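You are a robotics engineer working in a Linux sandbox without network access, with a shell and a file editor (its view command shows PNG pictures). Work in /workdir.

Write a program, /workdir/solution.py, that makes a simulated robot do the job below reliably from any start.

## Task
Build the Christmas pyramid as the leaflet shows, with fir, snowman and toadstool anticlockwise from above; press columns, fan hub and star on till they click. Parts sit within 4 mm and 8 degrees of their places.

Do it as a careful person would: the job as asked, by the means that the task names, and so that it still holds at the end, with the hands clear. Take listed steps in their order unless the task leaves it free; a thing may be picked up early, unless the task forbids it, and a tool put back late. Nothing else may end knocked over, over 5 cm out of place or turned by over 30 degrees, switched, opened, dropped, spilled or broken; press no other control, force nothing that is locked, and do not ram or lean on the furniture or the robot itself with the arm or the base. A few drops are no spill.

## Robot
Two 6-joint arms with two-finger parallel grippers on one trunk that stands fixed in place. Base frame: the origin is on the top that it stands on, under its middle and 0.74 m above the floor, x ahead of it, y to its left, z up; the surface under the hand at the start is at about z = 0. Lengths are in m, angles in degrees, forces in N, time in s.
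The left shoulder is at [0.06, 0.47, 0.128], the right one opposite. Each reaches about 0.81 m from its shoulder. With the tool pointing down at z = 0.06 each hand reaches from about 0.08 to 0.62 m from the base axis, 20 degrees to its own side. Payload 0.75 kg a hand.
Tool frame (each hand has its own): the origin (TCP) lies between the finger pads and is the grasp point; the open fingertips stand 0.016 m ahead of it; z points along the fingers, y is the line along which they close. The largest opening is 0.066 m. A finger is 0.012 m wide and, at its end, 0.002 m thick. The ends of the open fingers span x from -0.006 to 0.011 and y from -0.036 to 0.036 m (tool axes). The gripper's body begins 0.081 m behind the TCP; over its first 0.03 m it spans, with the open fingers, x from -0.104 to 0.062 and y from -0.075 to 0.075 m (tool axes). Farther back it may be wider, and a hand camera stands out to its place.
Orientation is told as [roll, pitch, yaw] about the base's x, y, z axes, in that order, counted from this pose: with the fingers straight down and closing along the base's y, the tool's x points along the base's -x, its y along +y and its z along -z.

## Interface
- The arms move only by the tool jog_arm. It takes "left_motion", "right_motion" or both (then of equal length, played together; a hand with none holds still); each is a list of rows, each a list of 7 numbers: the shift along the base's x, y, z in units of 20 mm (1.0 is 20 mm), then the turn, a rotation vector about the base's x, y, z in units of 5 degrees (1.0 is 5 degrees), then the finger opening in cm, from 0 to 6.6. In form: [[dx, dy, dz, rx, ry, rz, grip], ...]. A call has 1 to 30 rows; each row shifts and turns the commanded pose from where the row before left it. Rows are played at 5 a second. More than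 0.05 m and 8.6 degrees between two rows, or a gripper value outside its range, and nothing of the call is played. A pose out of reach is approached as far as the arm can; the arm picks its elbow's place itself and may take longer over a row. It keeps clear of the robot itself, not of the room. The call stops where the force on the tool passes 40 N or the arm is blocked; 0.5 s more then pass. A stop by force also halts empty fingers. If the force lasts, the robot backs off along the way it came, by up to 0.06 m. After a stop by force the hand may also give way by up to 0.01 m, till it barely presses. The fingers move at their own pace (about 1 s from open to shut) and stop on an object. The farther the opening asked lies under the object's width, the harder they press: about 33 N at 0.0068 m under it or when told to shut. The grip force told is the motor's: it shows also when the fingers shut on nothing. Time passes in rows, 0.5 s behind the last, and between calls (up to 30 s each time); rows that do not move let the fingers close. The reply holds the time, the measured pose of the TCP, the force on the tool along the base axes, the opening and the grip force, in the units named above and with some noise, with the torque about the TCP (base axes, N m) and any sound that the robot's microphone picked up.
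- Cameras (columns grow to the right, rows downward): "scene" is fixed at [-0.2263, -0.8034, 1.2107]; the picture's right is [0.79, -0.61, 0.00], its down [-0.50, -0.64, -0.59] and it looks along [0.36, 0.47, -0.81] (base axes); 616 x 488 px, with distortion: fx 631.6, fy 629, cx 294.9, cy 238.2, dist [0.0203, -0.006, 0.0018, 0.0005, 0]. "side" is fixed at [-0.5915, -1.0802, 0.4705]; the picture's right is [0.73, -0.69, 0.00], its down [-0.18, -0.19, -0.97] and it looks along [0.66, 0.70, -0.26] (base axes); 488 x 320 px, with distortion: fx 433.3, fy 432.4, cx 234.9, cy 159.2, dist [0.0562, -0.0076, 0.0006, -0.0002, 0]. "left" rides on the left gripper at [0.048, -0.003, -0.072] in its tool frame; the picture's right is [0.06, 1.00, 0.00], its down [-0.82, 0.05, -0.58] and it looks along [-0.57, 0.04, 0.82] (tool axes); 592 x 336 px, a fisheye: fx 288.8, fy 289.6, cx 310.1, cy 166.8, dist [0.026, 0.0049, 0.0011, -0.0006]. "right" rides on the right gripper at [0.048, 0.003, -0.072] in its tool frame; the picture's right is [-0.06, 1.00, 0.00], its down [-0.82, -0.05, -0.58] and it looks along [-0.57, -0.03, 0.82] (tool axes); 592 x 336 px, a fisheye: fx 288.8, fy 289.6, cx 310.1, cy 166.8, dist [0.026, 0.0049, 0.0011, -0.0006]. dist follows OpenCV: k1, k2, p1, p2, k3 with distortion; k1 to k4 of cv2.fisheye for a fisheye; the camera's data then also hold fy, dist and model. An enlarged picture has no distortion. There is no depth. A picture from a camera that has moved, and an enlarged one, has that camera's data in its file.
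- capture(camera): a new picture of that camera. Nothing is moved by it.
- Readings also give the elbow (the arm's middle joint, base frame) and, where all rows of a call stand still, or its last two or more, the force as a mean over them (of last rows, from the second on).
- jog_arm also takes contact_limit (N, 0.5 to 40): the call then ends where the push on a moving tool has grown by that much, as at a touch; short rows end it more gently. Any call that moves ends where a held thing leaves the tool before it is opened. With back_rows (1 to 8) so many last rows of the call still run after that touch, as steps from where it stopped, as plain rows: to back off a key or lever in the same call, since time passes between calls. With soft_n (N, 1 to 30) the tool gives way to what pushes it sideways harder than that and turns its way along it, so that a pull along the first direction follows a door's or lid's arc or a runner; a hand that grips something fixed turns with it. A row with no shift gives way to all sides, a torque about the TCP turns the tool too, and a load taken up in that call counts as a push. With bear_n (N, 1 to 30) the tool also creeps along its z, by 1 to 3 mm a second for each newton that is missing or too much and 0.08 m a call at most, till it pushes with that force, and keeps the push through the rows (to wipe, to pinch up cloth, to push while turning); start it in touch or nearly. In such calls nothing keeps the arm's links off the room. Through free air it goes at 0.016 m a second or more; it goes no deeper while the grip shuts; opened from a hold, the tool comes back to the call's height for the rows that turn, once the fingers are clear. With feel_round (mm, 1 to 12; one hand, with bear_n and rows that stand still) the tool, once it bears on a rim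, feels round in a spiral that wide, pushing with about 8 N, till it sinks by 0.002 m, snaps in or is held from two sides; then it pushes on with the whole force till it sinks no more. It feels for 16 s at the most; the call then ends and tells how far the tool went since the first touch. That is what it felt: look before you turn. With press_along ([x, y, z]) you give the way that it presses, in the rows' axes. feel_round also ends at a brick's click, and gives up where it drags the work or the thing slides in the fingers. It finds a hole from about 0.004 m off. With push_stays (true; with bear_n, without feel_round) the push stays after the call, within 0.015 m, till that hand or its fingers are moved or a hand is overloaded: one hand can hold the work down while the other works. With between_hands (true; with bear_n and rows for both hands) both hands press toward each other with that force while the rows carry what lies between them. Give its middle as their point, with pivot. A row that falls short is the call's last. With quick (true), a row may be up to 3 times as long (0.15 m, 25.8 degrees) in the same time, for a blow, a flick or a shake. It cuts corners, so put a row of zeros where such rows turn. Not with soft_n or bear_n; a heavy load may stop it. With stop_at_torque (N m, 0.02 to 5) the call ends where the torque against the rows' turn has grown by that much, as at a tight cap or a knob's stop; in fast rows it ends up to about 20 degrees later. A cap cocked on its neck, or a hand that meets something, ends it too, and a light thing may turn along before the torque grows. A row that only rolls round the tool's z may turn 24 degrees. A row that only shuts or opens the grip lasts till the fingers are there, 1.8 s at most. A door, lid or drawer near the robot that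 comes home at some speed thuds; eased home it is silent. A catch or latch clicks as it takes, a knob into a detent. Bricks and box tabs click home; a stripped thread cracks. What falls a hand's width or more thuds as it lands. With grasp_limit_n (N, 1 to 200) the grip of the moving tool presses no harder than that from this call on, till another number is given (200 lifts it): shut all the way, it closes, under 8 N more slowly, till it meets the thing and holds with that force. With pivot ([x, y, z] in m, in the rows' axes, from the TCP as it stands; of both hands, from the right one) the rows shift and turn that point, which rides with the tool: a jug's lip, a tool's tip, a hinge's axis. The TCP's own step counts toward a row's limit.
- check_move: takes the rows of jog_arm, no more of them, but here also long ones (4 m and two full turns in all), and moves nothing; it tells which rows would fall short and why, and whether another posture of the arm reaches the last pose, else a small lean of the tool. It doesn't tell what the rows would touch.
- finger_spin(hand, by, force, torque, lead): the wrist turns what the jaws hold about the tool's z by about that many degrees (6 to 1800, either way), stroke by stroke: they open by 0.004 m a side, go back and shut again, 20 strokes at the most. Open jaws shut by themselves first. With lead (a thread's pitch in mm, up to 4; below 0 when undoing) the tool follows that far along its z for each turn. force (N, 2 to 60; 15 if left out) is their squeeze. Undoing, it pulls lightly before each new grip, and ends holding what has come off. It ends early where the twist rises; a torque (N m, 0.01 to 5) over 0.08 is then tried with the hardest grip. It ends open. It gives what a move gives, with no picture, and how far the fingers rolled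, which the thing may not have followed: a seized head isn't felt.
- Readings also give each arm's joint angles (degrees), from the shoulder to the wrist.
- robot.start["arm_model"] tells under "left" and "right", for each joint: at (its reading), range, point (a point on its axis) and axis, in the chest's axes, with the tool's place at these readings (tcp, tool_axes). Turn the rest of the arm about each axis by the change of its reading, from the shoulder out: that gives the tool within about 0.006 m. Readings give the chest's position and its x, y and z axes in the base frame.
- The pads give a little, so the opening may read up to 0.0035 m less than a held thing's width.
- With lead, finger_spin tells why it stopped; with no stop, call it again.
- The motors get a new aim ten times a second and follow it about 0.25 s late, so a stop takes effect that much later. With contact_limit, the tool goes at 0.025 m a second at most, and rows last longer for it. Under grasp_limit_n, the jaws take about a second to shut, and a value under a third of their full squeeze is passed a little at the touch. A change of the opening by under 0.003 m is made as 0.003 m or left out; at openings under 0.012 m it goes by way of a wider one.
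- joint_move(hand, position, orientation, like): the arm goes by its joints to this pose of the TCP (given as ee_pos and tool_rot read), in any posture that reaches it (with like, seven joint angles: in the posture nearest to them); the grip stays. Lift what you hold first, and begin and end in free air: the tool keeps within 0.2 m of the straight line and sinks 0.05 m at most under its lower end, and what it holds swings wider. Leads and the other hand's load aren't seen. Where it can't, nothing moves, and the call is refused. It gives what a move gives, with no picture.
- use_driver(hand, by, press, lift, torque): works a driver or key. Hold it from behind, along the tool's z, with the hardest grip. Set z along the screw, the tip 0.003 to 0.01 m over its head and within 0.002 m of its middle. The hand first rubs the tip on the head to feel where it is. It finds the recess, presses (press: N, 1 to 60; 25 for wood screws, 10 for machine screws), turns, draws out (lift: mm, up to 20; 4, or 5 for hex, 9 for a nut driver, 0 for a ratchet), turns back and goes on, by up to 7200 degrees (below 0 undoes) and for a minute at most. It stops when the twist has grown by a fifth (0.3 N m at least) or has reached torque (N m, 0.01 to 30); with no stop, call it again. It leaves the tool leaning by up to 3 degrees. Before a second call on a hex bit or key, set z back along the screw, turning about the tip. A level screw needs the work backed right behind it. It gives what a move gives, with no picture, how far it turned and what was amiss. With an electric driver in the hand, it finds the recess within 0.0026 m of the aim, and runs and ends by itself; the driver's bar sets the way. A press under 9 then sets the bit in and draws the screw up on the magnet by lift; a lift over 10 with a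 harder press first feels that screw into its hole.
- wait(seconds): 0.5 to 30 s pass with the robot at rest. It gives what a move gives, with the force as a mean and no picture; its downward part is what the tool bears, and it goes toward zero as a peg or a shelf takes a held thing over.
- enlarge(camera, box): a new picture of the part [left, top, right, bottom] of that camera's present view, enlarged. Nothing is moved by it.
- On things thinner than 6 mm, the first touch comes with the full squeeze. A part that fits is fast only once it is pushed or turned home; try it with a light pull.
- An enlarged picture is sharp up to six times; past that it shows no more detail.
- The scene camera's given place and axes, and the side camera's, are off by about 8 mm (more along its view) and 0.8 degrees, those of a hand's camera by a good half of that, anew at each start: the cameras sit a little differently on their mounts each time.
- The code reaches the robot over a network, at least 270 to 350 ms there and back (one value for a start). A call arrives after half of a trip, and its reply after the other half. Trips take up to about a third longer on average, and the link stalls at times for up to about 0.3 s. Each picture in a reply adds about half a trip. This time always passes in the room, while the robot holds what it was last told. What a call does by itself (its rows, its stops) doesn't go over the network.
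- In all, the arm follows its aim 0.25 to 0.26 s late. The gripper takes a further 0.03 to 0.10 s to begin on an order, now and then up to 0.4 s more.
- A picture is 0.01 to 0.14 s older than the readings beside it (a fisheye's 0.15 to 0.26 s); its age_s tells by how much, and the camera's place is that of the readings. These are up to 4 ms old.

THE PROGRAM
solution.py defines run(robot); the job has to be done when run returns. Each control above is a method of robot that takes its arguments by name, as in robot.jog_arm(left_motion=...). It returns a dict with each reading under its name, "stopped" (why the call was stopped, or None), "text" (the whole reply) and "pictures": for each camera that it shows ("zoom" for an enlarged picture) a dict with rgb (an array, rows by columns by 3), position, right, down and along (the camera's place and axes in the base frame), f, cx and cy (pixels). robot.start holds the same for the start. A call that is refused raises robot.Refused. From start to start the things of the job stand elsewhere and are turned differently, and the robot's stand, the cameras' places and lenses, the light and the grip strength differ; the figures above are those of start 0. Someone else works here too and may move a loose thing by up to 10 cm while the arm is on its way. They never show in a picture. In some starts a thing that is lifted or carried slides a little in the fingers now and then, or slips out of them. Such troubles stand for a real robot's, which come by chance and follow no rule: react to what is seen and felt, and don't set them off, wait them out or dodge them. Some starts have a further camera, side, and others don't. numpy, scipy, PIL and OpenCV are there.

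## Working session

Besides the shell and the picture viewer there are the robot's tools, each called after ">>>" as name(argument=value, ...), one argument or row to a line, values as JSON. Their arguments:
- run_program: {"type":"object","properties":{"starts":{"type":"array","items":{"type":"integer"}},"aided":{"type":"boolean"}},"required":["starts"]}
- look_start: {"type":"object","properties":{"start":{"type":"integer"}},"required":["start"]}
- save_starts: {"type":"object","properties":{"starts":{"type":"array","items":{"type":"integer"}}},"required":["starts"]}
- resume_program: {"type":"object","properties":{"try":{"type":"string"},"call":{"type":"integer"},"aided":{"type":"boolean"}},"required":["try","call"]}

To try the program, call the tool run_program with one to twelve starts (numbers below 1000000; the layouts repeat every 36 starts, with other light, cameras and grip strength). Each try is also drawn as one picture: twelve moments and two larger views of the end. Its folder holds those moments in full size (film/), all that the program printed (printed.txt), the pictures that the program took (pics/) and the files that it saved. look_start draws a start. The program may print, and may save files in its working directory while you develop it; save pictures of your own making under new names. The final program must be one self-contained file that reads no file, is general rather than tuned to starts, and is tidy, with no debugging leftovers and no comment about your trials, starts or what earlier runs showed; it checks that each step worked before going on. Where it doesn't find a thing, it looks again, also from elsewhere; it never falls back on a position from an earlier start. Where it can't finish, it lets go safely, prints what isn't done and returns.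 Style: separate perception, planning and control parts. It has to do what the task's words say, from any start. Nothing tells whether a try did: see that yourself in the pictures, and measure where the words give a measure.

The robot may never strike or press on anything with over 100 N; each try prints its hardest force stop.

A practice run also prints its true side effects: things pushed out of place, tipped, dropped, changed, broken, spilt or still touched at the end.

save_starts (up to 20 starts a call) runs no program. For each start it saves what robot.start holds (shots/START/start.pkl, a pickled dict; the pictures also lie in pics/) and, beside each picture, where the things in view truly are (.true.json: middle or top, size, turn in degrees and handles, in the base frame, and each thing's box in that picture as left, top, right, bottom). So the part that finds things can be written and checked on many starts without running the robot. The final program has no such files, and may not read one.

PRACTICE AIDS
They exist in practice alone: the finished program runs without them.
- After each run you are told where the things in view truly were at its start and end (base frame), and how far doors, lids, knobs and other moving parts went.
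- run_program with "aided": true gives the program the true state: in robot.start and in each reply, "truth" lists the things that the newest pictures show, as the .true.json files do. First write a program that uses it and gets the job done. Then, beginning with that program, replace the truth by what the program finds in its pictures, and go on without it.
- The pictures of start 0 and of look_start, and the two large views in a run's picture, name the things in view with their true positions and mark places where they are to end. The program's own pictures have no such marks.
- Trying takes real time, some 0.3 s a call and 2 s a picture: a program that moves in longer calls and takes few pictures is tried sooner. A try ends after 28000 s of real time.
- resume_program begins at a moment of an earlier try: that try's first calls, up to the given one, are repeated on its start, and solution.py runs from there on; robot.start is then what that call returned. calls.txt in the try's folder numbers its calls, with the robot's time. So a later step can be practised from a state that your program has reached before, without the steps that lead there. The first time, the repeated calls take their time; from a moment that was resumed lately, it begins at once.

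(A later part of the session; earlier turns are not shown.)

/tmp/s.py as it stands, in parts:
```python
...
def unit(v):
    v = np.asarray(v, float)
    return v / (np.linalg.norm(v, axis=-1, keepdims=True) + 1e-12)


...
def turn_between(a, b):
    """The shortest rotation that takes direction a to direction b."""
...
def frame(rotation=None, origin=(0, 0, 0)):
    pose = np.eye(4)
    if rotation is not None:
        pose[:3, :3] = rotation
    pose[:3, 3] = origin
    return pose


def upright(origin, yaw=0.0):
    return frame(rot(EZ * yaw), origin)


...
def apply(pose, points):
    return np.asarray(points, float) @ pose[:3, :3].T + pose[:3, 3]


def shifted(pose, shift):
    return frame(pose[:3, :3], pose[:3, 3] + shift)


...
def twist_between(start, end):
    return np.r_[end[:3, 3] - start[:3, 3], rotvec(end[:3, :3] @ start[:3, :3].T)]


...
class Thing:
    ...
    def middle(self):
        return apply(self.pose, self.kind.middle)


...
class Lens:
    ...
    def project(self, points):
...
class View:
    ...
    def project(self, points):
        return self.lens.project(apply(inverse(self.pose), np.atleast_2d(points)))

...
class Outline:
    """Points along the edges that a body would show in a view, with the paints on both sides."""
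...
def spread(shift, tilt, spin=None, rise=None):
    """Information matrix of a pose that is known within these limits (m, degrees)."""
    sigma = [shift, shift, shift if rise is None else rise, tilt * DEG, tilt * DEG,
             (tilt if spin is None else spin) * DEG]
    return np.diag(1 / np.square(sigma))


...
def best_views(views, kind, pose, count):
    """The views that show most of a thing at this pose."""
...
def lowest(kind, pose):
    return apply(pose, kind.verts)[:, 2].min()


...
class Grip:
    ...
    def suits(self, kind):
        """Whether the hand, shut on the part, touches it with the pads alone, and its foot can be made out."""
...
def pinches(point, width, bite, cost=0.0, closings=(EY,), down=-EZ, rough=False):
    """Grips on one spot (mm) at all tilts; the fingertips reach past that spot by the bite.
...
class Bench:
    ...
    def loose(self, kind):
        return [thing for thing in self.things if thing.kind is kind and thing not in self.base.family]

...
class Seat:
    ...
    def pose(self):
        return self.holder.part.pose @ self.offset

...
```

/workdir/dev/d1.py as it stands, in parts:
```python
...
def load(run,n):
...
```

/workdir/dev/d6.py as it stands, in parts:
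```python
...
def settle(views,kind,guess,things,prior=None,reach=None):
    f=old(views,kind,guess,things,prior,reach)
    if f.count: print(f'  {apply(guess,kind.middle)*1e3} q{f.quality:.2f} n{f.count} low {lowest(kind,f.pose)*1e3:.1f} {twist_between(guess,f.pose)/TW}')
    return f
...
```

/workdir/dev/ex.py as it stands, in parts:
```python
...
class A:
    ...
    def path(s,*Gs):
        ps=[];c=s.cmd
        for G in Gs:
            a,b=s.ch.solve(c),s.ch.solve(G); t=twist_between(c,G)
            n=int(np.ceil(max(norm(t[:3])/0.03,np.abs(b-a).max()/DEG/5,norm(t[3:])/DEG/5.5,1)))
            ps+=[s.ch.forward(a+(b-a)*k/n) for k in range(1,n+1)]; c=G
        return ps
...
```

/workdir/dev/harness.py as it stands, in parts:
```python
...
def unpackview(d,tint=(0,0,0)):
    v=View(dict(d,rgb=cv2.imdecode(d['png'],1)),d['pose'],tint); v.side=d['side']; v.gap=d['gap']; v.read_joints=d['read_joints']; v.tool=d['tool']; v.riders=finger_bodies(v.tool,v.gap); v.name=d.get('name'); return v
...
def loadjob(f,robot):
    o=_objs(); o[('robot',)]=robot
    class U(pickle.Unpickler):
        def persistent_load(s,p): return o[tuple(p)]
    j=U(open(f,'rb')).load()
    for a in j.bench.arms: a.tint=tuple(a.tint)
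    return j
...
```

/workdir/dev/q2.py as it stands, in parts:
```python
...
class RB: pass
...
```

```bash
cd /workdir; cat > dev/g9.py <<'E'
from harness import *
np.set_printoptions(precision=2,suppress=True,linewidth=170)
for g in GRIPS[STAR]: print((g.point*1e3).round(1), g.pose[:3,1].round(2), g.pose[:3,2].round(2), round(g.width*1e3,1), g.rough, round(g.cost,1))
for r in STAR.rests: print('rest',r[2,:3],r[2,3]*1e3)
for z in (5,6,7,8.5):
  for b in (3,4,5):
    print(z,b,[int(round(np.degrees(np.arctan2(g.pose[1,2],-g.pose[2,2])))) for g in pinches((0,0,z),17.9,b,0,(EX,)) if g.suits(STAR)])
log=pickle.load(open('/workdir/runs/032_start48/log.pkl','rb'))
for n,k,r in log:
    if 'out of reach' in r['text']: print(r['right_joint angles']); print(r['text'][:300]); break
j=loadjob(sorted(glob.glob('/workdir/runs/032_start48/cp*.pkl'))[0],None)
print(j.bench.arms[1].calibration.offsets/DEG, j.bench.arms[1].chain.limits/DEG)
E
timeout 100 python3 dev/g9.py
```

```text
[0.  0.  8.5] [1. 0. 0.] [ 0. -1. -0.] 17.9 False 2.0
[0.  0.  8.5] [1. 0. 0.] [ 0.   -0.98 -0.17] 17.9 False 1.6
[0.  0.  8.5] [1. 0. 0.] [ 0.   -0.94 -0.34] 17.9 False 1.2
[0.  0.  8.5] [1. 0. 0.] [ 0.    0.87 -0.5 ] 17.9 False 1.2
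[0.  0.  8.5] [1. 0. 0.] [ 0.    0.94 -0.34] 17.9 False 1.3
[0.  0.  8.5] [1. 0. 0.] [ 0.    0.98 -0.17] 17.9 False 1.6
[0.  0.  8.5] [1. 0. 0.] [ 0.  1. -0.] 17.9 False 2.0
[ 0.   0.  21.5] [1. 0. 0.] [ 0. -1. -0.] 22.2 False 2.5
[ 0.   0.  21.5] [1. 0. 0.] [ 0.   -0.98 -0.17] 22.2 False 2.1
[ 0.   0.  21.5] [1. 0. 0.] [ 0.   -0.94 -0.34] 22.2 False 1.7
[ 0.   0.  21.5] [1. 0. 0.] [ 0.   -0.87 -0.5 ] 22.2 False 1.4
[ 0.   0.  21.5] [1. 0. 0.] [ 0.    0.77 -0.64] 22.2 False 1.9
[ 0.   0.  21.5] [1. 0. 0.] [ 0.    0.87 -0.5 ] 22.2 False 1.7
[ 0.   0.  21.5] [1. 0. 0.] [ 0.    0.94 -0.34] 22.2 False 1.8
[ 0.   0.  21.5] [1. 0. 0.] [ 0.    0.98 -0.17] 22.2 False 2.1
[ 0.   0.  21.5] [1. 0. 0.] [ 0.  1. -0.] 22.2 False 2.5
[ 0.   0.  33.7] [0. 1. 0.] [ 1.  0. -0.] 10.0 False 3.0
[ 0.   0.  33.7] [0. 1. 0.] [ 0.98  0.   -0.17] 10.0 False 2.6
[ 0.   0.  33.7] [0. 1. 0.] [ 0.94  0.   -0.34] 10.0 False 2.2
[ 0.   0.  33.7] [0. 1. 0.] [ 0.87  0.   -0.5 ] 10.0 False 1.9
[ 0.   0.  33.7] [0. 1. 0.] [ 0.77  0.   -0.64] 10.0 False 1.6
[ 0.   0.  33.7] [0. 1. 0.] [ 0.64  0.   -0.77] 10.0 False 1.4
[ 0.   0.  33.7] [0. 1. 0.] [ 0.5   0.   -0.87] 10.0 False 1.2
[ 0.   0.  33.7] [0. 1. 0.] [ 0.34  0.   -0.94] 10.0 False 1.1
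[ 0.   0.  33.7] [0. 1. 0.] [ 0.17  0.   -0.98] 10.0 False 1.2
[ 0.   0.  33.7] [0. 1. 0.] [ 0.  0. -1.] 10.0 False 1.5
[ 0.   0.  33.7] [0. 1. 0.] [-0.17  0.   -0.98] 10.0 False 2.1
[ 0.   0.  33.7] [0. 1. 0.] [-0.34  0.   -0.94] 10.0 False 2.8
[ 0.   0.  33.7] [0. 1. 0.] [-0.5   0.   -0.87] 10.0 False 3.2
[ 0.   0.  33.7] [0. 1. 0.] [-0.64  0.   -0.77] 10.0 False 3.0
[ 0.   0.  33.7] [0. 1. 0.] [-0.77  0.   -0.64] 10.0 False 2.5
[ 0.   0.  33.7] [0. 1. 0.] [-0.87  0.   -0.5 ] 10.0 False 2.3
[ 0.   0.  33.7] [0. 1. 0.] [-0.94  0.   -0.34] 10.0 False 2.3
[ 0.   0.  33.7] [0. 1. 0.] [-0.98  0.   -0.17] 10.0 False 2.6
[ 0.   0.  33.7] [0. 1. 0.] [-1.  0. -0.] 10.0 False 3.0
[0. 0. 7.] [ 0.86 -0.52  0.  ] [-0.33 -0.55  0.77] 17.9 True 5.4
[0. 0. 7.] [ 0.86 -0.52  0.  ] [-0.39 -0.65  0.65] 17.9 True 5.2
[0. 0. 7.] [ 0.86 -0.52  0.  ] [-0.44 -0.74  0.51] 17.9 True 5.1
[0. 0. 7.] [ 0.86 -0.52  0.  ] [-0.48 -0.8   0.35] 17.9 True 5.0
[0. 0. 7.] [ 0.86 -0.52  0.  ] [-0.51 -0.84  0.18] 17.9 True 5.0
[0. 0. 7.] [ 0.86 -0.52  0.  ] [-0.52 -0.86  0.01] 17.9 True 5.0
[0. 0. 7.] [ 0.86 -0.52  0.  ] [-0.51 -0.85 -0.17] 17.9 True 5.1
[0. 0. 7.] [ 0.86 -0.52  0.  ] [-0.49 -0.81 -0.34] 17.9 True 5.2
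[0. 0. 7.] [-0.86  0.52 -0.  ] [-0.45 -0.75 -0.49] 17.9 True 5.7
[0. 0. 7.] [-0.86  0.52 -0.  ] [-0.49 -0.81 -0.34] 17.9 True 5.3
[0. 0. 7.] [-0.86  0.52 -0.  ] [-0.51 -0.85 -0.17] 17.9 True 5.1
[0. 0. 7.] [-0.86  0.52 -0.  ] [-0.52 -0.86  0.01] 17.9 True 5.0
[0. 0. 7.] [-0.86  0.52 -0.  ] [-0.51 -0.84  0.18] 17.9 True 5.0
[0. 0. 7.] [-0.86  0.52 -0.  ] [-0.48 -0.8   0.35] 17.9 True 5.0
[0. 0. 7.] [-0.86  0.52 -0.  ] [-0.44 -0.74  0.51] 17.9 True 5.1
[0. 0. 7.] [-0.86  0.52 -0.  ] [-0.39 -0.65  0.65] 17.9 True 5.2
[0. 0. 7.] [-0.86  0.52 -0.  ] [-0.33 -0.55  0.77] 17.9 True 5.4
[0. 0. 7.] [ 0.92 -0.39  0.  ] [-0.25 -0.59  0.76] 17.8 True 3.4
[0. 0. 7.] [ 0.92 -0.39  0.  ] [-0.3  -0.71  0.64] 17.8 True 3.2
[0. 0. 7.] [ 0.92 -0.39  0.  ] [-0.34 -0.8   0.5 ] 17.8 True 3.1
[0. 0. 7.] [ 0.92 -0.39  0.  ] [-0.37 -0.87  0.34] 17.8 True 3.0
[0. 0. 7.] [ 0.92 -0.39  0.  ] [-0.38 -0.91  0.17] 17.8 True 3.0
[0. 0. 7.] [ 0.92 -0.39  0.  ] [-0.39 -0.92 -0.  ] 17.8 True 3.0
[0. 0. 7.] [ 0.92 -0.39  0.  ] [-0.38 -0.91 -0.18] 17.8 True 3.1
[0. 0. 7.] [ 0.92 -0.39  0.  ] [-0.37 -0.86 -0.34] 17.8 True 3.2
[0. 0. 7.] [ 0.92 -0.39  0.  ] [-0.34 -0.8  -0.5 ] 17.8 True 3.4
[0. 0. 7.] [-0.92  0.39 -0.  ] [-0.34 -0.8  -0.5 ] 17.8 True 3.7
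[0. 0. 7.] [-0.92  0.39 -0.  ] [-0.37 -0.86 -0.34] 17.8 True 3.3
[0. 0. 7.] [-0.92  0.39 -0.  ] [-0.38 -0.91 -0.18] 17.8 True 3.1
[0. 0. 7.] [-0.92  0.39 -0.  ] [-0.39 -0.92 -0.  ] 17.8 True 3.0
[0. 0. 7.] [-0.92  0.39 -0.  ] [-0.38 -0.91  0.17] 17.8 True 3.0
[0. 0. 7.] [-0.92  0.39 -0.  ] [-0.37 -0.87  0.34] 17.8 True 3.0
[0. 0. 7.] [-0.92  0.39 -0.  ] [-0.34 -0.8   0.5 ] 17.8 True 3.1
[0. 0. 7.] [-0.92  0.39 -0.  ] [-0.3  -0.71  0.64] 17.8 True 3.2
[0. 0. 7.] [-0.92  0.39 -0.  ] [-0.25 -0.59  0.76] 17.8 True 3.4
[0. 0. 7.] [0.99 0.16 0.  ] [ 0.1  -0.64  0.76] 17.8 True 3.4
[0. 0. 7.] [0.99 0.16 0.  ] [ 0.12 -0.76  0.64] 17.8 True 3.2
[0. 0. 7.] [0.99 0.16 0.  ] [ 0.14 -0.86  0.5 ] 17.8 True 3.1
[0. 0. 7.] [0.99 0.16 0.  ] [ 0.15 -0.93  0.34] 17.8 True 3.0
[0. 0. 7.] [0.99 0.16 0.  ] [ 0.15 -0.97  0.17] 17.8 True 3.0
[0. 0. 7.] [0.99 0.16 0.  ] [ 0.16 -0.99 -0.  ] 17.8 True 3.0
[0. 0. 7.] [0.99 0.16 0.  ] [ 0.15 -0.97 -0.18] 17.8 True 3.1
[0. 0. 7.] [0.99 0.16 0.  ] [ 0.15 -0.93 -0.34] 17.8 True 3.2
[0. 0. 7.] [-0.99 -0.16 -0.  ] [ 0.14 -0.85 -0.5 ] 17.8 True 3.7
[0. 0. 7.] [-0.99 -0.16 -0.  ] [ 0.15 -0.93 -0.34] 17.8 True 3.3
[0. 0. 7.] [-0.99 -0.16 -0.  ] [ 0.15 -0.97 -0.18] 17.8 True 3.1
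[0. 0. 7.] [-0.99 -0.16 -0.  ] [ 0.16 -0.99 -0.  ] 17.8 True 3.0
[0. 0. 7.] [-0.99 -0.16 -0.  ] [ 0.15 -0.97  0.17] 17.8 True 3.0
[0. 0. 7.] [-0.99 -0.16 -0.  ] [ 0.15 -0.93  0.34] 17.8 True 3.0
[0. 0. 7.] [-0.99 -0.16 -0.  ] [ 0.14 -0.86  0.5 ] 17.8 True 3.1
[0. 0. 7.] [-0.99 -0.16 -0.  ] [ 0.12 -0.76  0.64] 17.8 True 3.2
[0. 0. 7.] [-0.99 -0.16 -0.  ] [ 0.1  -0.64  0.76] 17.8 True 3.4
[0. 0. 7.] [0.96 0.29 0.  ] [ 0.19 -0.61  0.77] 17.9 True 5.4
[0. 0. 7.] [0.96 0.29 0.  ] [ 0.22 -0.73  0.65] 17.9 True 5.2
[0. 0. 7.] [0.96 0.29 0.  ] [ 0.25 -0.82  0.51] 17.9 True 5.1
[0. 0. 7.] [0.96 0.29 0.  ] [ 0.27 -0.9   0.35] 17.9 True 5.0
[0. 0. 7.] [0.96 0.29 0.  ] [ 0.29 -0.94  0.18] 17.9 True 5.0
[0. 0. 7.] [0.96 0.29 0.  ] [ 0.29 -0.96  0.01] 17.9 True 5.0
[0. 0. 7.] [0.96 0.29 0.  ] [ 0.29 -0.94 -0.17] 17.9 True 5.1
[0. 0. 7.] [0.96 0.29 0.  ] [ 0.28 -0.9  -0.34] 17.9 True 5.2
[0. 0. 7.] [0.96 0.29 0.  ] [ 0.25 -0.83 -0.49] 17.9 True 5.4
[0. 0. 7.] [-0.96 -0.29 -0.  ] [ 0.25 -0.83 -0.49] 17.9 True 5.7
[0. 0. 7.] [-0.96 -0.29 -0.  ] [ 0.28 -0.9  -0.34] 17.9 True 5.3
[0. 0. 7.] [-0.96 -0.29 -0.  ] [ 0.29 -0.94 -0.17] 17.9 True 5.1
[0. 0. 7.] [-0.96 -0.29 -0.  ] [ 0.29 -0.96  0.01] 17.9 True 5.0
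[0. 0. 7.] [-0.96 -0.29 -0.  ] [ 0.29 -0.94  0.18] 17.9 True 5.0
[0. 0. 7.] [-0.96 -0.29 -0.  ] [ 0.27 -0.9   0.35] 17.9 True 5.0
[0. 0. 7.] [-0.96 -0.29 -0.  ] [ 0.25 -0.82  0.51] 17.9 True 5.1
[0. 0. 7.] [-0.96 -0.29 -0.  ] [ 0.22 -0.73  0.65] 17.9 True 5.2
[0. 0. 7.] [-0.96 -0.29 -0.  ] [ 0.19 -0.61  0.77] 17.9 True 5.4
rest [ 0.12  0.98 -0.17] 10.936607387083237
rest [-0.59  0.   -0.81] 42.562384074065974
rest [-0.97  0.13  0.23] 8.641562441762302
rest [0. 0. 1.] 0.0
5 3 [-90, -80, -70, -60, 50, 60, 70, 80, 90]
5 4 [-90, -80, -70, -60, 50, 60, 70, 80, 90]
5 5 [-90, -80, -70, -60, 50, 60, 70, 80, 90]
6 3 [-90, -80, -70, -60, 50, 60, 70, 80, 90]
6 4 [-90, -80, -70, -60, 50, 60, 70, 80, 90]
6 5 [-90, -80, -70, -60, 50, 60, 70, 80, 90]
7 3 [-90, -80, -70, -60, 50, 60, 70, 80, 90]
7 4 [-90, -80, -70, -60, 60, 70, 80, 90]
7 5 [-90, -80, -70, 60, 70, 80, 90]
8.5 3 [-90, -80, -70, 60, 70, 80, 90]
8.5 4 [-90, -80, -70, 60, 70, 80, 90]
8.5 5 [-90, -80, -70, 60, 70, 80, 90]
[-15.2, 40.3, 0.0, 61.8, 38.8, 125.4, -134.5]
time_s: 282.0
left_ee_pos: [0.3035, 0.4671, 0.3104]
left_tool_rot: [-0.2, -8.5, -0.3]
left_ft_force: [0.6, 0.0, 0.7]
left_moment: [0.01, 0.02, 0.01]
left_finger_gap: 0.0661
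left_finger_force: 0.0
left_joint angles: [0.5, -25.2, 0.0, 99.1, 0.2, 97.6, 0.2]
left_elbow: [-0.014, 0.4707, 0.4249]
right_ee
[-0.81 -0.24 -0.28  2.73 -2.2   2.82] [[-175.  175.]
 [-104.   70.]
 [   2.  178.]
 [-175.  175.]
 [-105.  126.]
 [-175.  175.]]
```

```bash
cd /workdir; cat dev/d6.py; cat dev/d5.py; ls runs/032_start*/stock*.pkl | wc -l; sed -n '/^def spread/,/^def fit_body/p' src/40_vision.py src/10_maths.py; sed -n '/^def fit_body/,$p' src/40_vision.py
```

```text
from q2 import *
import re
# python d6.py 032_start46 stockN : trace of fits for one kind
d=f'/workdir/runs/{sys.argv[1]}'; kind={k.name:k for k in KIT}[sys.argv[3]]
cps=sorted(glob.glob(d+'/cp*.pkl'),key=lambda f:int(re.findall(r'cp(\d+)',f)[0])); job=loadjob(cps[int(sys.argv[4])],RB()); b=job.bench
vs=[unpackview(x,b.arms[x['side']=='right'].tint) for x in pickle.load(open(f'{d}/{sys.argv[2]}.pkl','rb'))]
things=[t for t in b.things if t.kind is not kind or t in b.base.family]
old=eng.settle
def settle(views,kind,guess,things,prior=None,reach=None):
    f=old(views,kind,guess,things,prior,reach)
    if f.count: print(f'  {apply(guess,kind.middle)*1e3} q{f.quality:.2f} n{f.count} low {lowest(kind,f.pose)*1e3:.1f} {twist_between(guess,f.pose)/TW}')
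    return f
eng.settle=settle
t=time.time(); r=eng.find(vs,kind,things,KIT[kind],within=on_bench); print(time.time()-t)
for x in r: print(x.middle*1e3,x.quality,lowest(kind,x.pose)*1e3)
# offline detection on saved stocks: python3 d5.py 029_start18/stock1 ...
from l6 import *
from multiprocessing import Pool
def one(name):
    vs,T=stock(name); n=int(name.split('start')[1].split('/')[0])%36; t=time.process_time()
    tr=truthof(n) if n<20 else []; b=[x for x in tr if 'base' in x['name']]
    cps=sorted(glob.glob('/workdir/runs/'+name.split('/')[0]+'/cp*.pkl'),key=lambda f:int(f.split('/cp')[1][:-4]))
    class RB: pass
    base=Thing(BASE,loadjob(cps[0],RB()).bench.base.pose) if cps else max(find(vs,BASE,[],within=on_bench),key=lambda x:x.quality)
    th=[base,find_leaflet(vs)]; th+=find_loose(vs,KIT,th)
    miss=[k.name for k,c in KIT.items() if sum(x.kind is k for x in th)<c]
    bad=[x['name'] for x in tr if min(norm(y.middle[:2]-x['centre'][:2]) for y in th)>.02]
    q={}
    for x in th[1:]: q.setdefault(x.kind.name[:4],[]).append(x.quality)
    return f"{name[:-7]:12s} {time.process_time()-t:3.0f}s leaf{(th[1].pose[:2,3]*1e3).round()} "+' '.join(f"{k}{min(v)*100:.0f}" for k,v in q.items())+f" {miss or ''} {bad or ''}"
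if __name__=='__main__':
    names=[f[14:-4] for a in sys.argv[1:] for f in sorted(glob.glob('/workdir/runs/'+a+'.pkl'))]
    for r in Pool(os.cpu_count()).map(one,names,1): print(r)
56
def spread(shift, tilt, spin=None, rise=None):
    """Information matrix of a pose that is known within these limits (m, degrees)."""
    sigma = [shift, shift, shift if rise is None else rise, tilt * DEG, tilt * DEG,
             (tilt if spin is None else spin) * DEG]
    return np.diag(1 / np.square(sigma))


def spread_about(pose, pivot, shifts, turns):
    """The same for limits that hold along and about the axes of another frame."""
    axes = pivot[:3, :3].T
    rates = np.block([[axes, -axes @ skew(pivot[:3, 3] - pose[:3, 3])], [np.zeros((3, 3)), axes]])
    return rates.T @ np.diag(np.r_[shifts, np.multiply(turns, DEG)] ** -2.0) @ rates


Fit = namedtuple("Fit", "pose information quality count")
NO_FIT = Fit(None, np.zeros((6, 6)), 0.0, 0)


def fit_body(views, meshes, guess, prior, scenery=(), reach=3 * MM, start=None, most=450):
def fit_body(views, meshes, guess, prior, scenery=(), reach=3 * MM, start=None, most=450):
    """Refine the pose of a body till its edges lie on those of the pictures."""
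    pose = guess if start is None else start
    for sharpen in (1, 0.35, 0):
        tracks = []
        for view in views:
            outline = Outline(view, meshes, pose, scenery, most)
            if len(outline) >= 8:
                scale = view.scale(apply(pose, outline.points.mean(0)))
                width = float(np.clip(sharpen * reach * scale, 3, 60))
                tracks.append((outline, width, 0.7 + 0.07 * MM * scale, *outline.find_edges(int(width) + 2)))
        if not tracks:
            return NO_FIT
        for narrow in (0.6, 0.5, 0.4, 0.3, 0.25, 0.2, 0.2):
            information, pull, hits = np.zeros((6, 6)), np.zeros(6), []
            for outline, width, blur, places, merits in tracks:
                offset, rate = outline.misfit(pose)
                sigma = max(narrow * width, blur)
                errors = places - offset[:, None]
                votes = merits * np.exp(-0.5 * (errors / sigma) ** 2)
                weight = 1 / (votes.sum(1) + 0.12) / (4 * sigma ** 2)
                information += rate.T @ (rate * (weight * votes.sum(1))[:, None])
                pull += rate.T @ (weight * (votes * errors).sum(1))
                hit = (merits * np.exp(-0.5 * (errors / (1.5 * blur)) ** 2)).max(1)
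                hits.append(np.c_[np.minimum(hit / 0.4, 1), np.where(outline.plain, 1, 0.25)])
            pose = nudged(pose, np.linalg.solve(information + prior, pull - prior @ twist_between(guess, pose)))
    hits = np.vstack(hits)
    return Fit(pose, information, float(np.average(hits[:, 0], weights=hits[:, 1])), len(hits))


def slide_to_match(view, meshes, pose, reach, scenery=(), level=False):
    """Shift a pose across the line of sight (or on its level) to where the paints suit best."""
    outline = Outline(view, meshes, pose, scenery, most=160)
    if outline.plain.sum() < 8:
        return pose, 0.0
    middle = apply(pose, outline.points.mean(0))
    shift, score = outline.best_shift(max(3.0, reach * view.scale(middle)))
    pixel = view.project(middle) + shift
    moved = view.on_level(pixel, middle[2]) if level else view.eye + view.rays(pixel) * norm(middle - view.eye)
    return shifted(pose, moved[0] - middle), score
```

```bash
cd /workdir/dev; cat > d7.py <<'E'
from q2 import *
import re
from multiprocessing import Pool
eng.trace=lambda *a,**k:None
down=unit([0,-0.985,0.17]); SYM=frame(turn_between(down,-EZ),EZ*(STAR.verts@down).max())
def one(k):
    d=f'/workdir/runs/032_start{k}'
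    cps=sorted(glob.glob(d+'/cp*.pkl'),key=lambda f:int(re.findall(r'cp(\d+)',f)[0])); job=loadjob(cps[0],RB()); b=job.bench
    st=b.loose(STAR)[0]; things=[t for t in b.things if t is not st]
    ax=st.pose[:3,2]; yaw=np.arctan2(ax[1],ax[0])-np.arctan2(SYM[1,2],SYM[0,2])
    g=upright(st.middle*[1,1,0],yaw)@shifted(SYM,-apply(SYM,STAR.middle)*[1,1,0])
    out=[]
    for n in range(1,8):
        if not os.path.exists(f'{d}/stock{n}.pkl'): break
        vs=[unpackview(x,b.arms[x['side']=='right'].tint) for x in pickle.load(open(f'{d}/stock{n}.pkl','rb'))]
        r=[settle(vs,STAR,st.pose,things),settle(vs,STAR,g,things),settle(vs,STAR,g,things,spread(0.02,6,20,0.3*MM)),settle(vs,STAR,g,things,spread(0.02,6,20,3*MM))]
        out.append(f"{k} {n} "+' '.join(f"q{f.quality:.2f} n{f.count}" for f in r)+(f" up{r[2].pose[2,:3].round(2).tolist()} low{lowest(STAR,r[3].pose)*1e3:.1f}" if r[2].count else ''))
    return '\n'.join(out)
if __name__=='__main__':
    for r in Pool(2).map(one,[45,46,47,49,50,53],1): print(r)
E
timeout 300 python3 d7.py
```

```text
45 1 q0.60 n331 q0.60 n329 q0.62 n325 q0.63 n331 up[0.01, 1.0, -0.1] low2.4
45 2 q0.44 n348 q0.41 n352 q0.50 n352 q0.49 n353 up[0.05, 1.0, -0.08] low1.1
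45 3 q0.40 n342 q0.43 n359 q0.44 n348 q0.43 n346 up[-0.02, 0.99, -0.12] low1.6
45 4 q0.36 n416 q0.37 n404 q0.51 n374 q0.52 n402 up[-0.08, 0.99, 0.13] low5.8
45 5 q0.52 n257 q0.52 n249 q0.59 n251 q0.58 n250 up[-0.07, 0.99, -0.1] low1.0
45 6 q0.54 n257 q0.53 n250 q0.57 n252 q0.58 n252 up[-0.06, 0.99, -0.1] low0.9
45 7 q0.46 n341 q0.42 n350 q0.48 n359 q0.48 n360 up[0.01, 1.0, -0.1] low0.8
46 1 q0.44 n301 q0.44 n291 q0.52 n297 q0.57 n271 up[-0.06, 0.95, -0.3] low-6.7
46 2 q0.46 n356 q0.49 n351 q0.54 n352 q0.57 n347 up[-0.05, 0.97, -0.25] low-4.6
46 3 q0.00 n404 q0.00 n400 q0.00 n393 q0.00 n395 up[0.0, 0.99, -0.17] low0.1
46 4 q0.00 n391 q0.00 n394 q0.00 n394 q0.00 n397 up[0.0, 0.99, -0.17] low0.3
46 5 q0.00 n385 q0.00 n396 q0.00 n395 q0.00 n402 up[0.0, 0.99, -0.16] low0.3
47 1 q0.77 n282 q0.76 n297 q0.75 n283 q0.76 n294 up[-0.02, 0.97, -0.23] low-2.9
47 2 q0.69 n420 q0.68 n431 q0.71 n419 q0.70 n433 up[0.04, 0.99, -0.11] low-0.4
47 3 q0.69 n419 q0.66 n426 q0.70 n412 q0.69 n433 up[0.06, 0.99, -0.15] low0.1
47 4 q0.70 n418 q0.68 n432 q0.70 n431 q0.71 n411 up[0.08, 0.99, -0.1] low-0.2
47 5 q0.70 n421 q0.69 n425 q0.71 n414 q0.70 n417 up[0.08, 0.98, -0.15] low0.8
47 6 q0.14 n433 q0.13 n453 q0.13 n445 q0.14 n453 up[0.02, 0.99, -0.11] low-1.9
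47 7 q0.19 n431 q0.19 n459 q0.20 n433 q0.19 n423 up[0.05, 0.97, -0.25] low2.4
49 1 q0.62 n318 q0.62 n316 q0.63 n309 q0.63 n315 up[0.05, 0.98, -0.17] low0.3
49 2 q0.73 n411 q0.71 n415 q0.73 n400 q0.75 n402 up[0.08, 0.98, -0.18] low-1.6
49 3 q0.00 n404 q0.00 n417 q0.00 n418 q0.00 n414 up[0.0, 0.99, -0.17] low-0.1
49 4 q0.00 n410 q0.00 n409 q0.00 n411 q0.00 n415 up[-0.0, 0.99, -0.17] low0.0
50 1 q0.60 n313 q0.61 n306 q0.65 n303 q0.70 n298 up[-0.01, 0.97, -0.23] low-2.8
50 2 q0.67 n412 q0.67 n398 q0.71 n406 q0.76 n402 up[0.01, 0.98, -0.17] low-3.3
50 3 q0.01 n404 q0.01 n406 q0.01 n401 q0.01 n407 up[-0.0, 0.98, -0.19] low0.4
50 4 q0.01 n390 q0.01 n398 q0.01 n406 q0.01 n401 up[-0.02, 0.99, -0.17] low0.0
50 5 q0.01 n390 q0.01 n399 q0.01 n394 q0.01 n395 up[0.01, 0.99, -0.17] low0.2
53 1 q0.71 n343 q0.72 n337 q0.71 n355 q0.72 n348 up[0.06, 0.97, -0.23] low-3.0
53 2 q0.60 n454 q0.59 n437 q0.59 n428 q0.62 n406 up[-0.02, 1.0, -0.09] low-0.6
53 3 q0.31 n433 q0.34 n435 q0.36 n427 q0.35 n444 up[-0.07, 0.99, -0.09] low2.6
53 4 q0.30 n486 q0.31 n491 q0.32 n514 q0.34 n515 up[-0.05, 0.99, -0.12] low1.0
53 5 q0.22 n432 q0.24 n438 q0.23 n439 q0.24 n437 up[-0.02, 0.97, -0.23] low-3.2
53 6 q0.03 n468 q0.03 n468 q0.02 n475 q0.02 n472 up[0.01, 0.99, -0.11] low1.5
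53 7 q0.05 n487 q0.05 n483 q0.05 n490 q0.05 n486 up[0.01, 0.99, -0.12] low1.8
```

```bash
cd /workdir/dev; cat > d8.py <<'E'
from d7 import *
tiles=[]
for k,ns in ((45,(1,3,4)),(46,(1,2)),(53,(3,))):
    d=f'/workdir/runs/032_start{k}'
    cps=sorted(glob.glob(d+'/cp*.pkl'),key=lambda f:int(re.findall(r'cp(\d+)',f)[0])); job=loadjob(cps[0],RB()); b=job.bench
    st=b.loose(STAR)[0]; things=[t for t in b.things if t is not st]
    for n in ns:
        vs=[unpackview(x,b.arms[x['side']=='right'].tint) for x in pickle.load(open(f'{d}/stock{n}.pkl','rb'))]
        row=[]; txt=[]
        for v in best_views(vs,STAR,st.pose,3):
            f=settle([v],STAR,st.pose,things); txt.append(f"{v.side[0]} q{f.quality:.2f} {(twist_between(st.pose,f.pose)/TW)[[0,1,5]]}")
            c=v.project(st.middle[None])[0]; S=4
            im=cv2.warpAffine(v.rgb[...,::-1].copy(),np.float32([[S,0,130-S*c[0]],[0,S,130-S*c[1]]]),(260,260),flags=cv2.INTER_CUBIC)
            o=Outline(v,STAR.meshes,f.pose,[],200)
            for p in v.project(apply(f.pose,o.points)): cv2.circle(im,tuple(int(x) for x in (p-c)*S+130),1,(255,0,0),-1)
            row.append(im)
        print(k,n,txt); tiles.append(np.hstack(row+[row[0]*0]*(3-len(row))))
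cv2.imwrite('/tmp/a.png',np.vstack([np.hstack(tiles[i:i+2]) for i in (0,2,4)]))
E
timeout 300 python3 d8.py
```

```text
45 1 ['l q0.67 [-0.9 -0.7  0.4]', 'r q0.79 [ 0.7  2.5 -2.8]', 'l q0.65 [ 0.8 -0.9  0.1]']
45 3 ['l q0.27 [-2.4 -1.3  1.4]', 'r q0.69 [ 0.9  2.5 -3.5]', 'r q0.75 [ 3.1 -1.1 -2.4]']
45 4 ['l q0.66 [-1.4 -1.9 -0.1]', 'r q0.79 [ 0.2  2.7 -2. ]', 'r q0.08 [1.4 2.4 3.7]']
46 1 ['l q0.49 [ 0.9 -0.5 -0.1]', 'l q0.60 [0.4 2.6 0.2]', 'l q0.56 [-0.2  4.5  1.5]']
46 2 ['l q0.58 [-0.8 -0.   0.2]', 'r q0.64 [ 1.6 -2.5 -0.1]', 'l q0.40 [-3.2 -1.   0.6]']
53 3 ['l q0.01 [ 4.  -0.4  1. ]', 'l q0.49 [-0.9  0.7  0.5]', 'l q0.61 [-0.5 -0.4 -0.7]']
```

View /tmp/a.png

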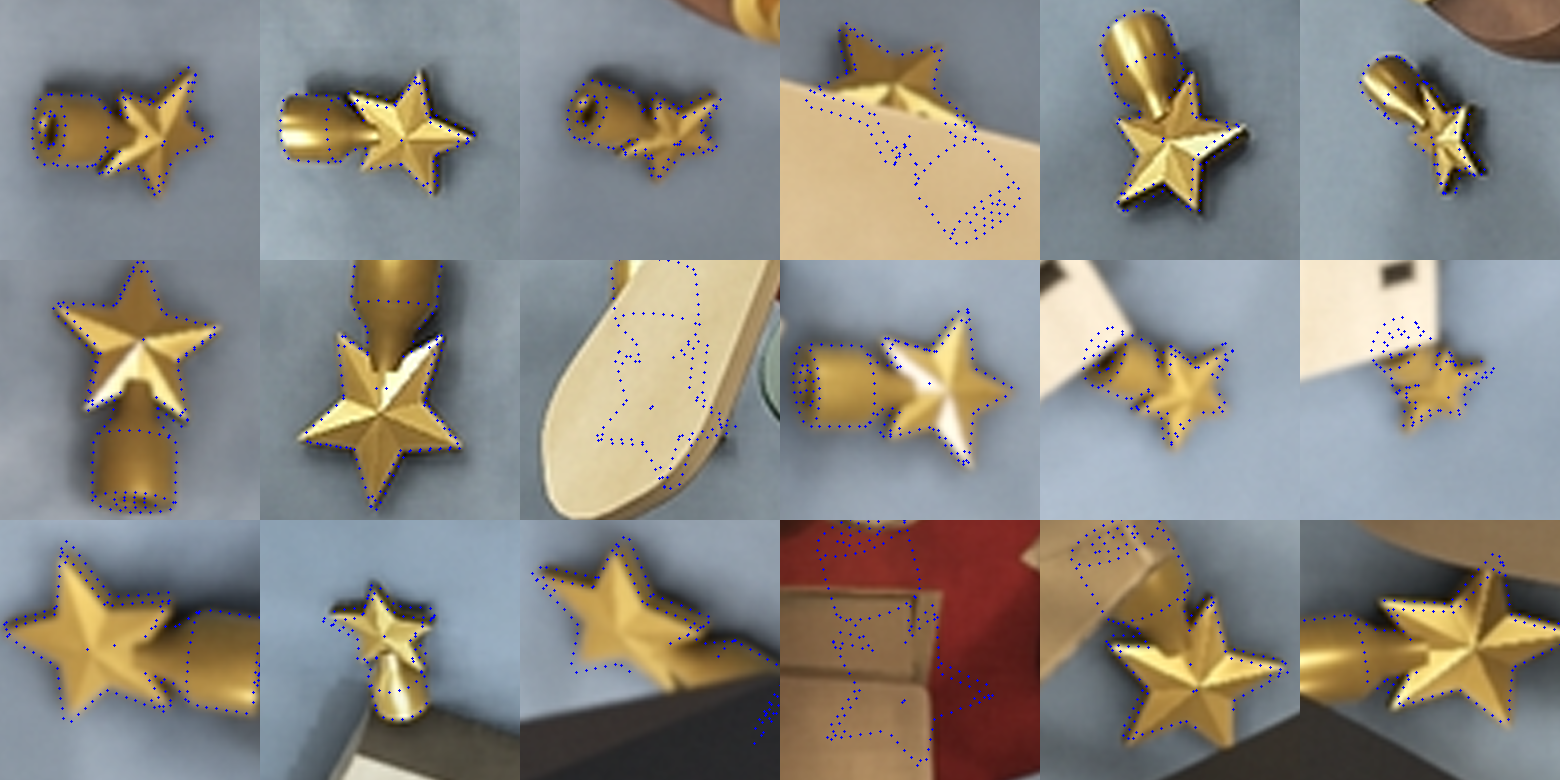

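```bash
cd /workdir; sed -n '/def cast/,/^class Outline/p' src/40_vision.py; sed -n '/^def turn_between/,/^def /p' src/10_maths.py; cat src/00_head.py; cat dev/build.py; tail -5 src/90_job.py; cp -r src /tmp/src_0545
```

```text
    def cast(self, pixels, bodies):
        """Distance, paint, normal and body number of what each pixel would show."""
        rays = self.rays(pixels)
        depth = np.full(len(rays), 9.0)
        paint = np.full(len(rays), TABLE)
        normal = np.zeros((len(rays), 3))
        owner = np.full(len(rays), -1)
        for number, (meshes, pose) in enumerate(bodies):
            eye, beams = apply(inverse(pose), self.eye), rays @ pose[:3, :3]
            for mesh in meshes:
                hit, distance, face = mesh.cast(eye, beams)
                nearer = distance < depth[hit]
                hit, face = hit[nearer], face[nearer]
                depth[hit], paint[hit], owner[hit] = distance[nearer], mesh.paint[face], number
                normal[hit] = mesh.normals[face] @ pose[:3, :3].T
        return depth, paint, normal, owner


class Outline:
def turn_between(a, b):
    """The shortest rotation that takes direction a to direction b."""
    a, b = unit(a), unit(b)
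    axis = np.cross(a, b)
    if norm(axis) < 1e-9:
        axis = np.cross(a, EX if abs(a[0]) < 0.9 else EY)
    return rot(unit(axis) * np.arccos(np.clip(a @ b, -1, 1)))


def angle_between(a, b):
"""Builds the Christmas pyramid with two arms, in the order of the leaflet."""

import copy
from collections import namedtuple
from contextlib import contextmanager, suppress
from functools import cached_property, lru_cache
from itertools import product

import cv2
import numpy as np
from scipy.ndimage import gaussian_filter
from scipy.spatial import ConvexHull
from scipy.spatial.distance import cdist
from scipy.spatial.transform import Rotation


"""writes the self-contained program"""
import glob,sys,re
text=''
for f in sorted(glob.glob('/workdir/src/*.py')):
    text+=''.join(l for l in open(f) if not l.rstrip().endswith('# dev')).strip('\n')+'\n\n\n'
text+='def run(robot):\n    Job(robot).run()\n'
compile(text,'solution.py','exec')
open(sys.argv[1] if len(sys.argv)>1 else '/workdir/solution.py','w').write(text)
print(text.count('\n'),'lines; longest',max(map(len,text.split('\n'))))
        undone = [seat.kind.name for step in self.steps or [] for seat in step if seat.part is None]
        if self.steps is None or undone:
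            print("Not fitted:", ", ".join(undone) or "any part")
        else:
            print("The pyramid is built.")
```

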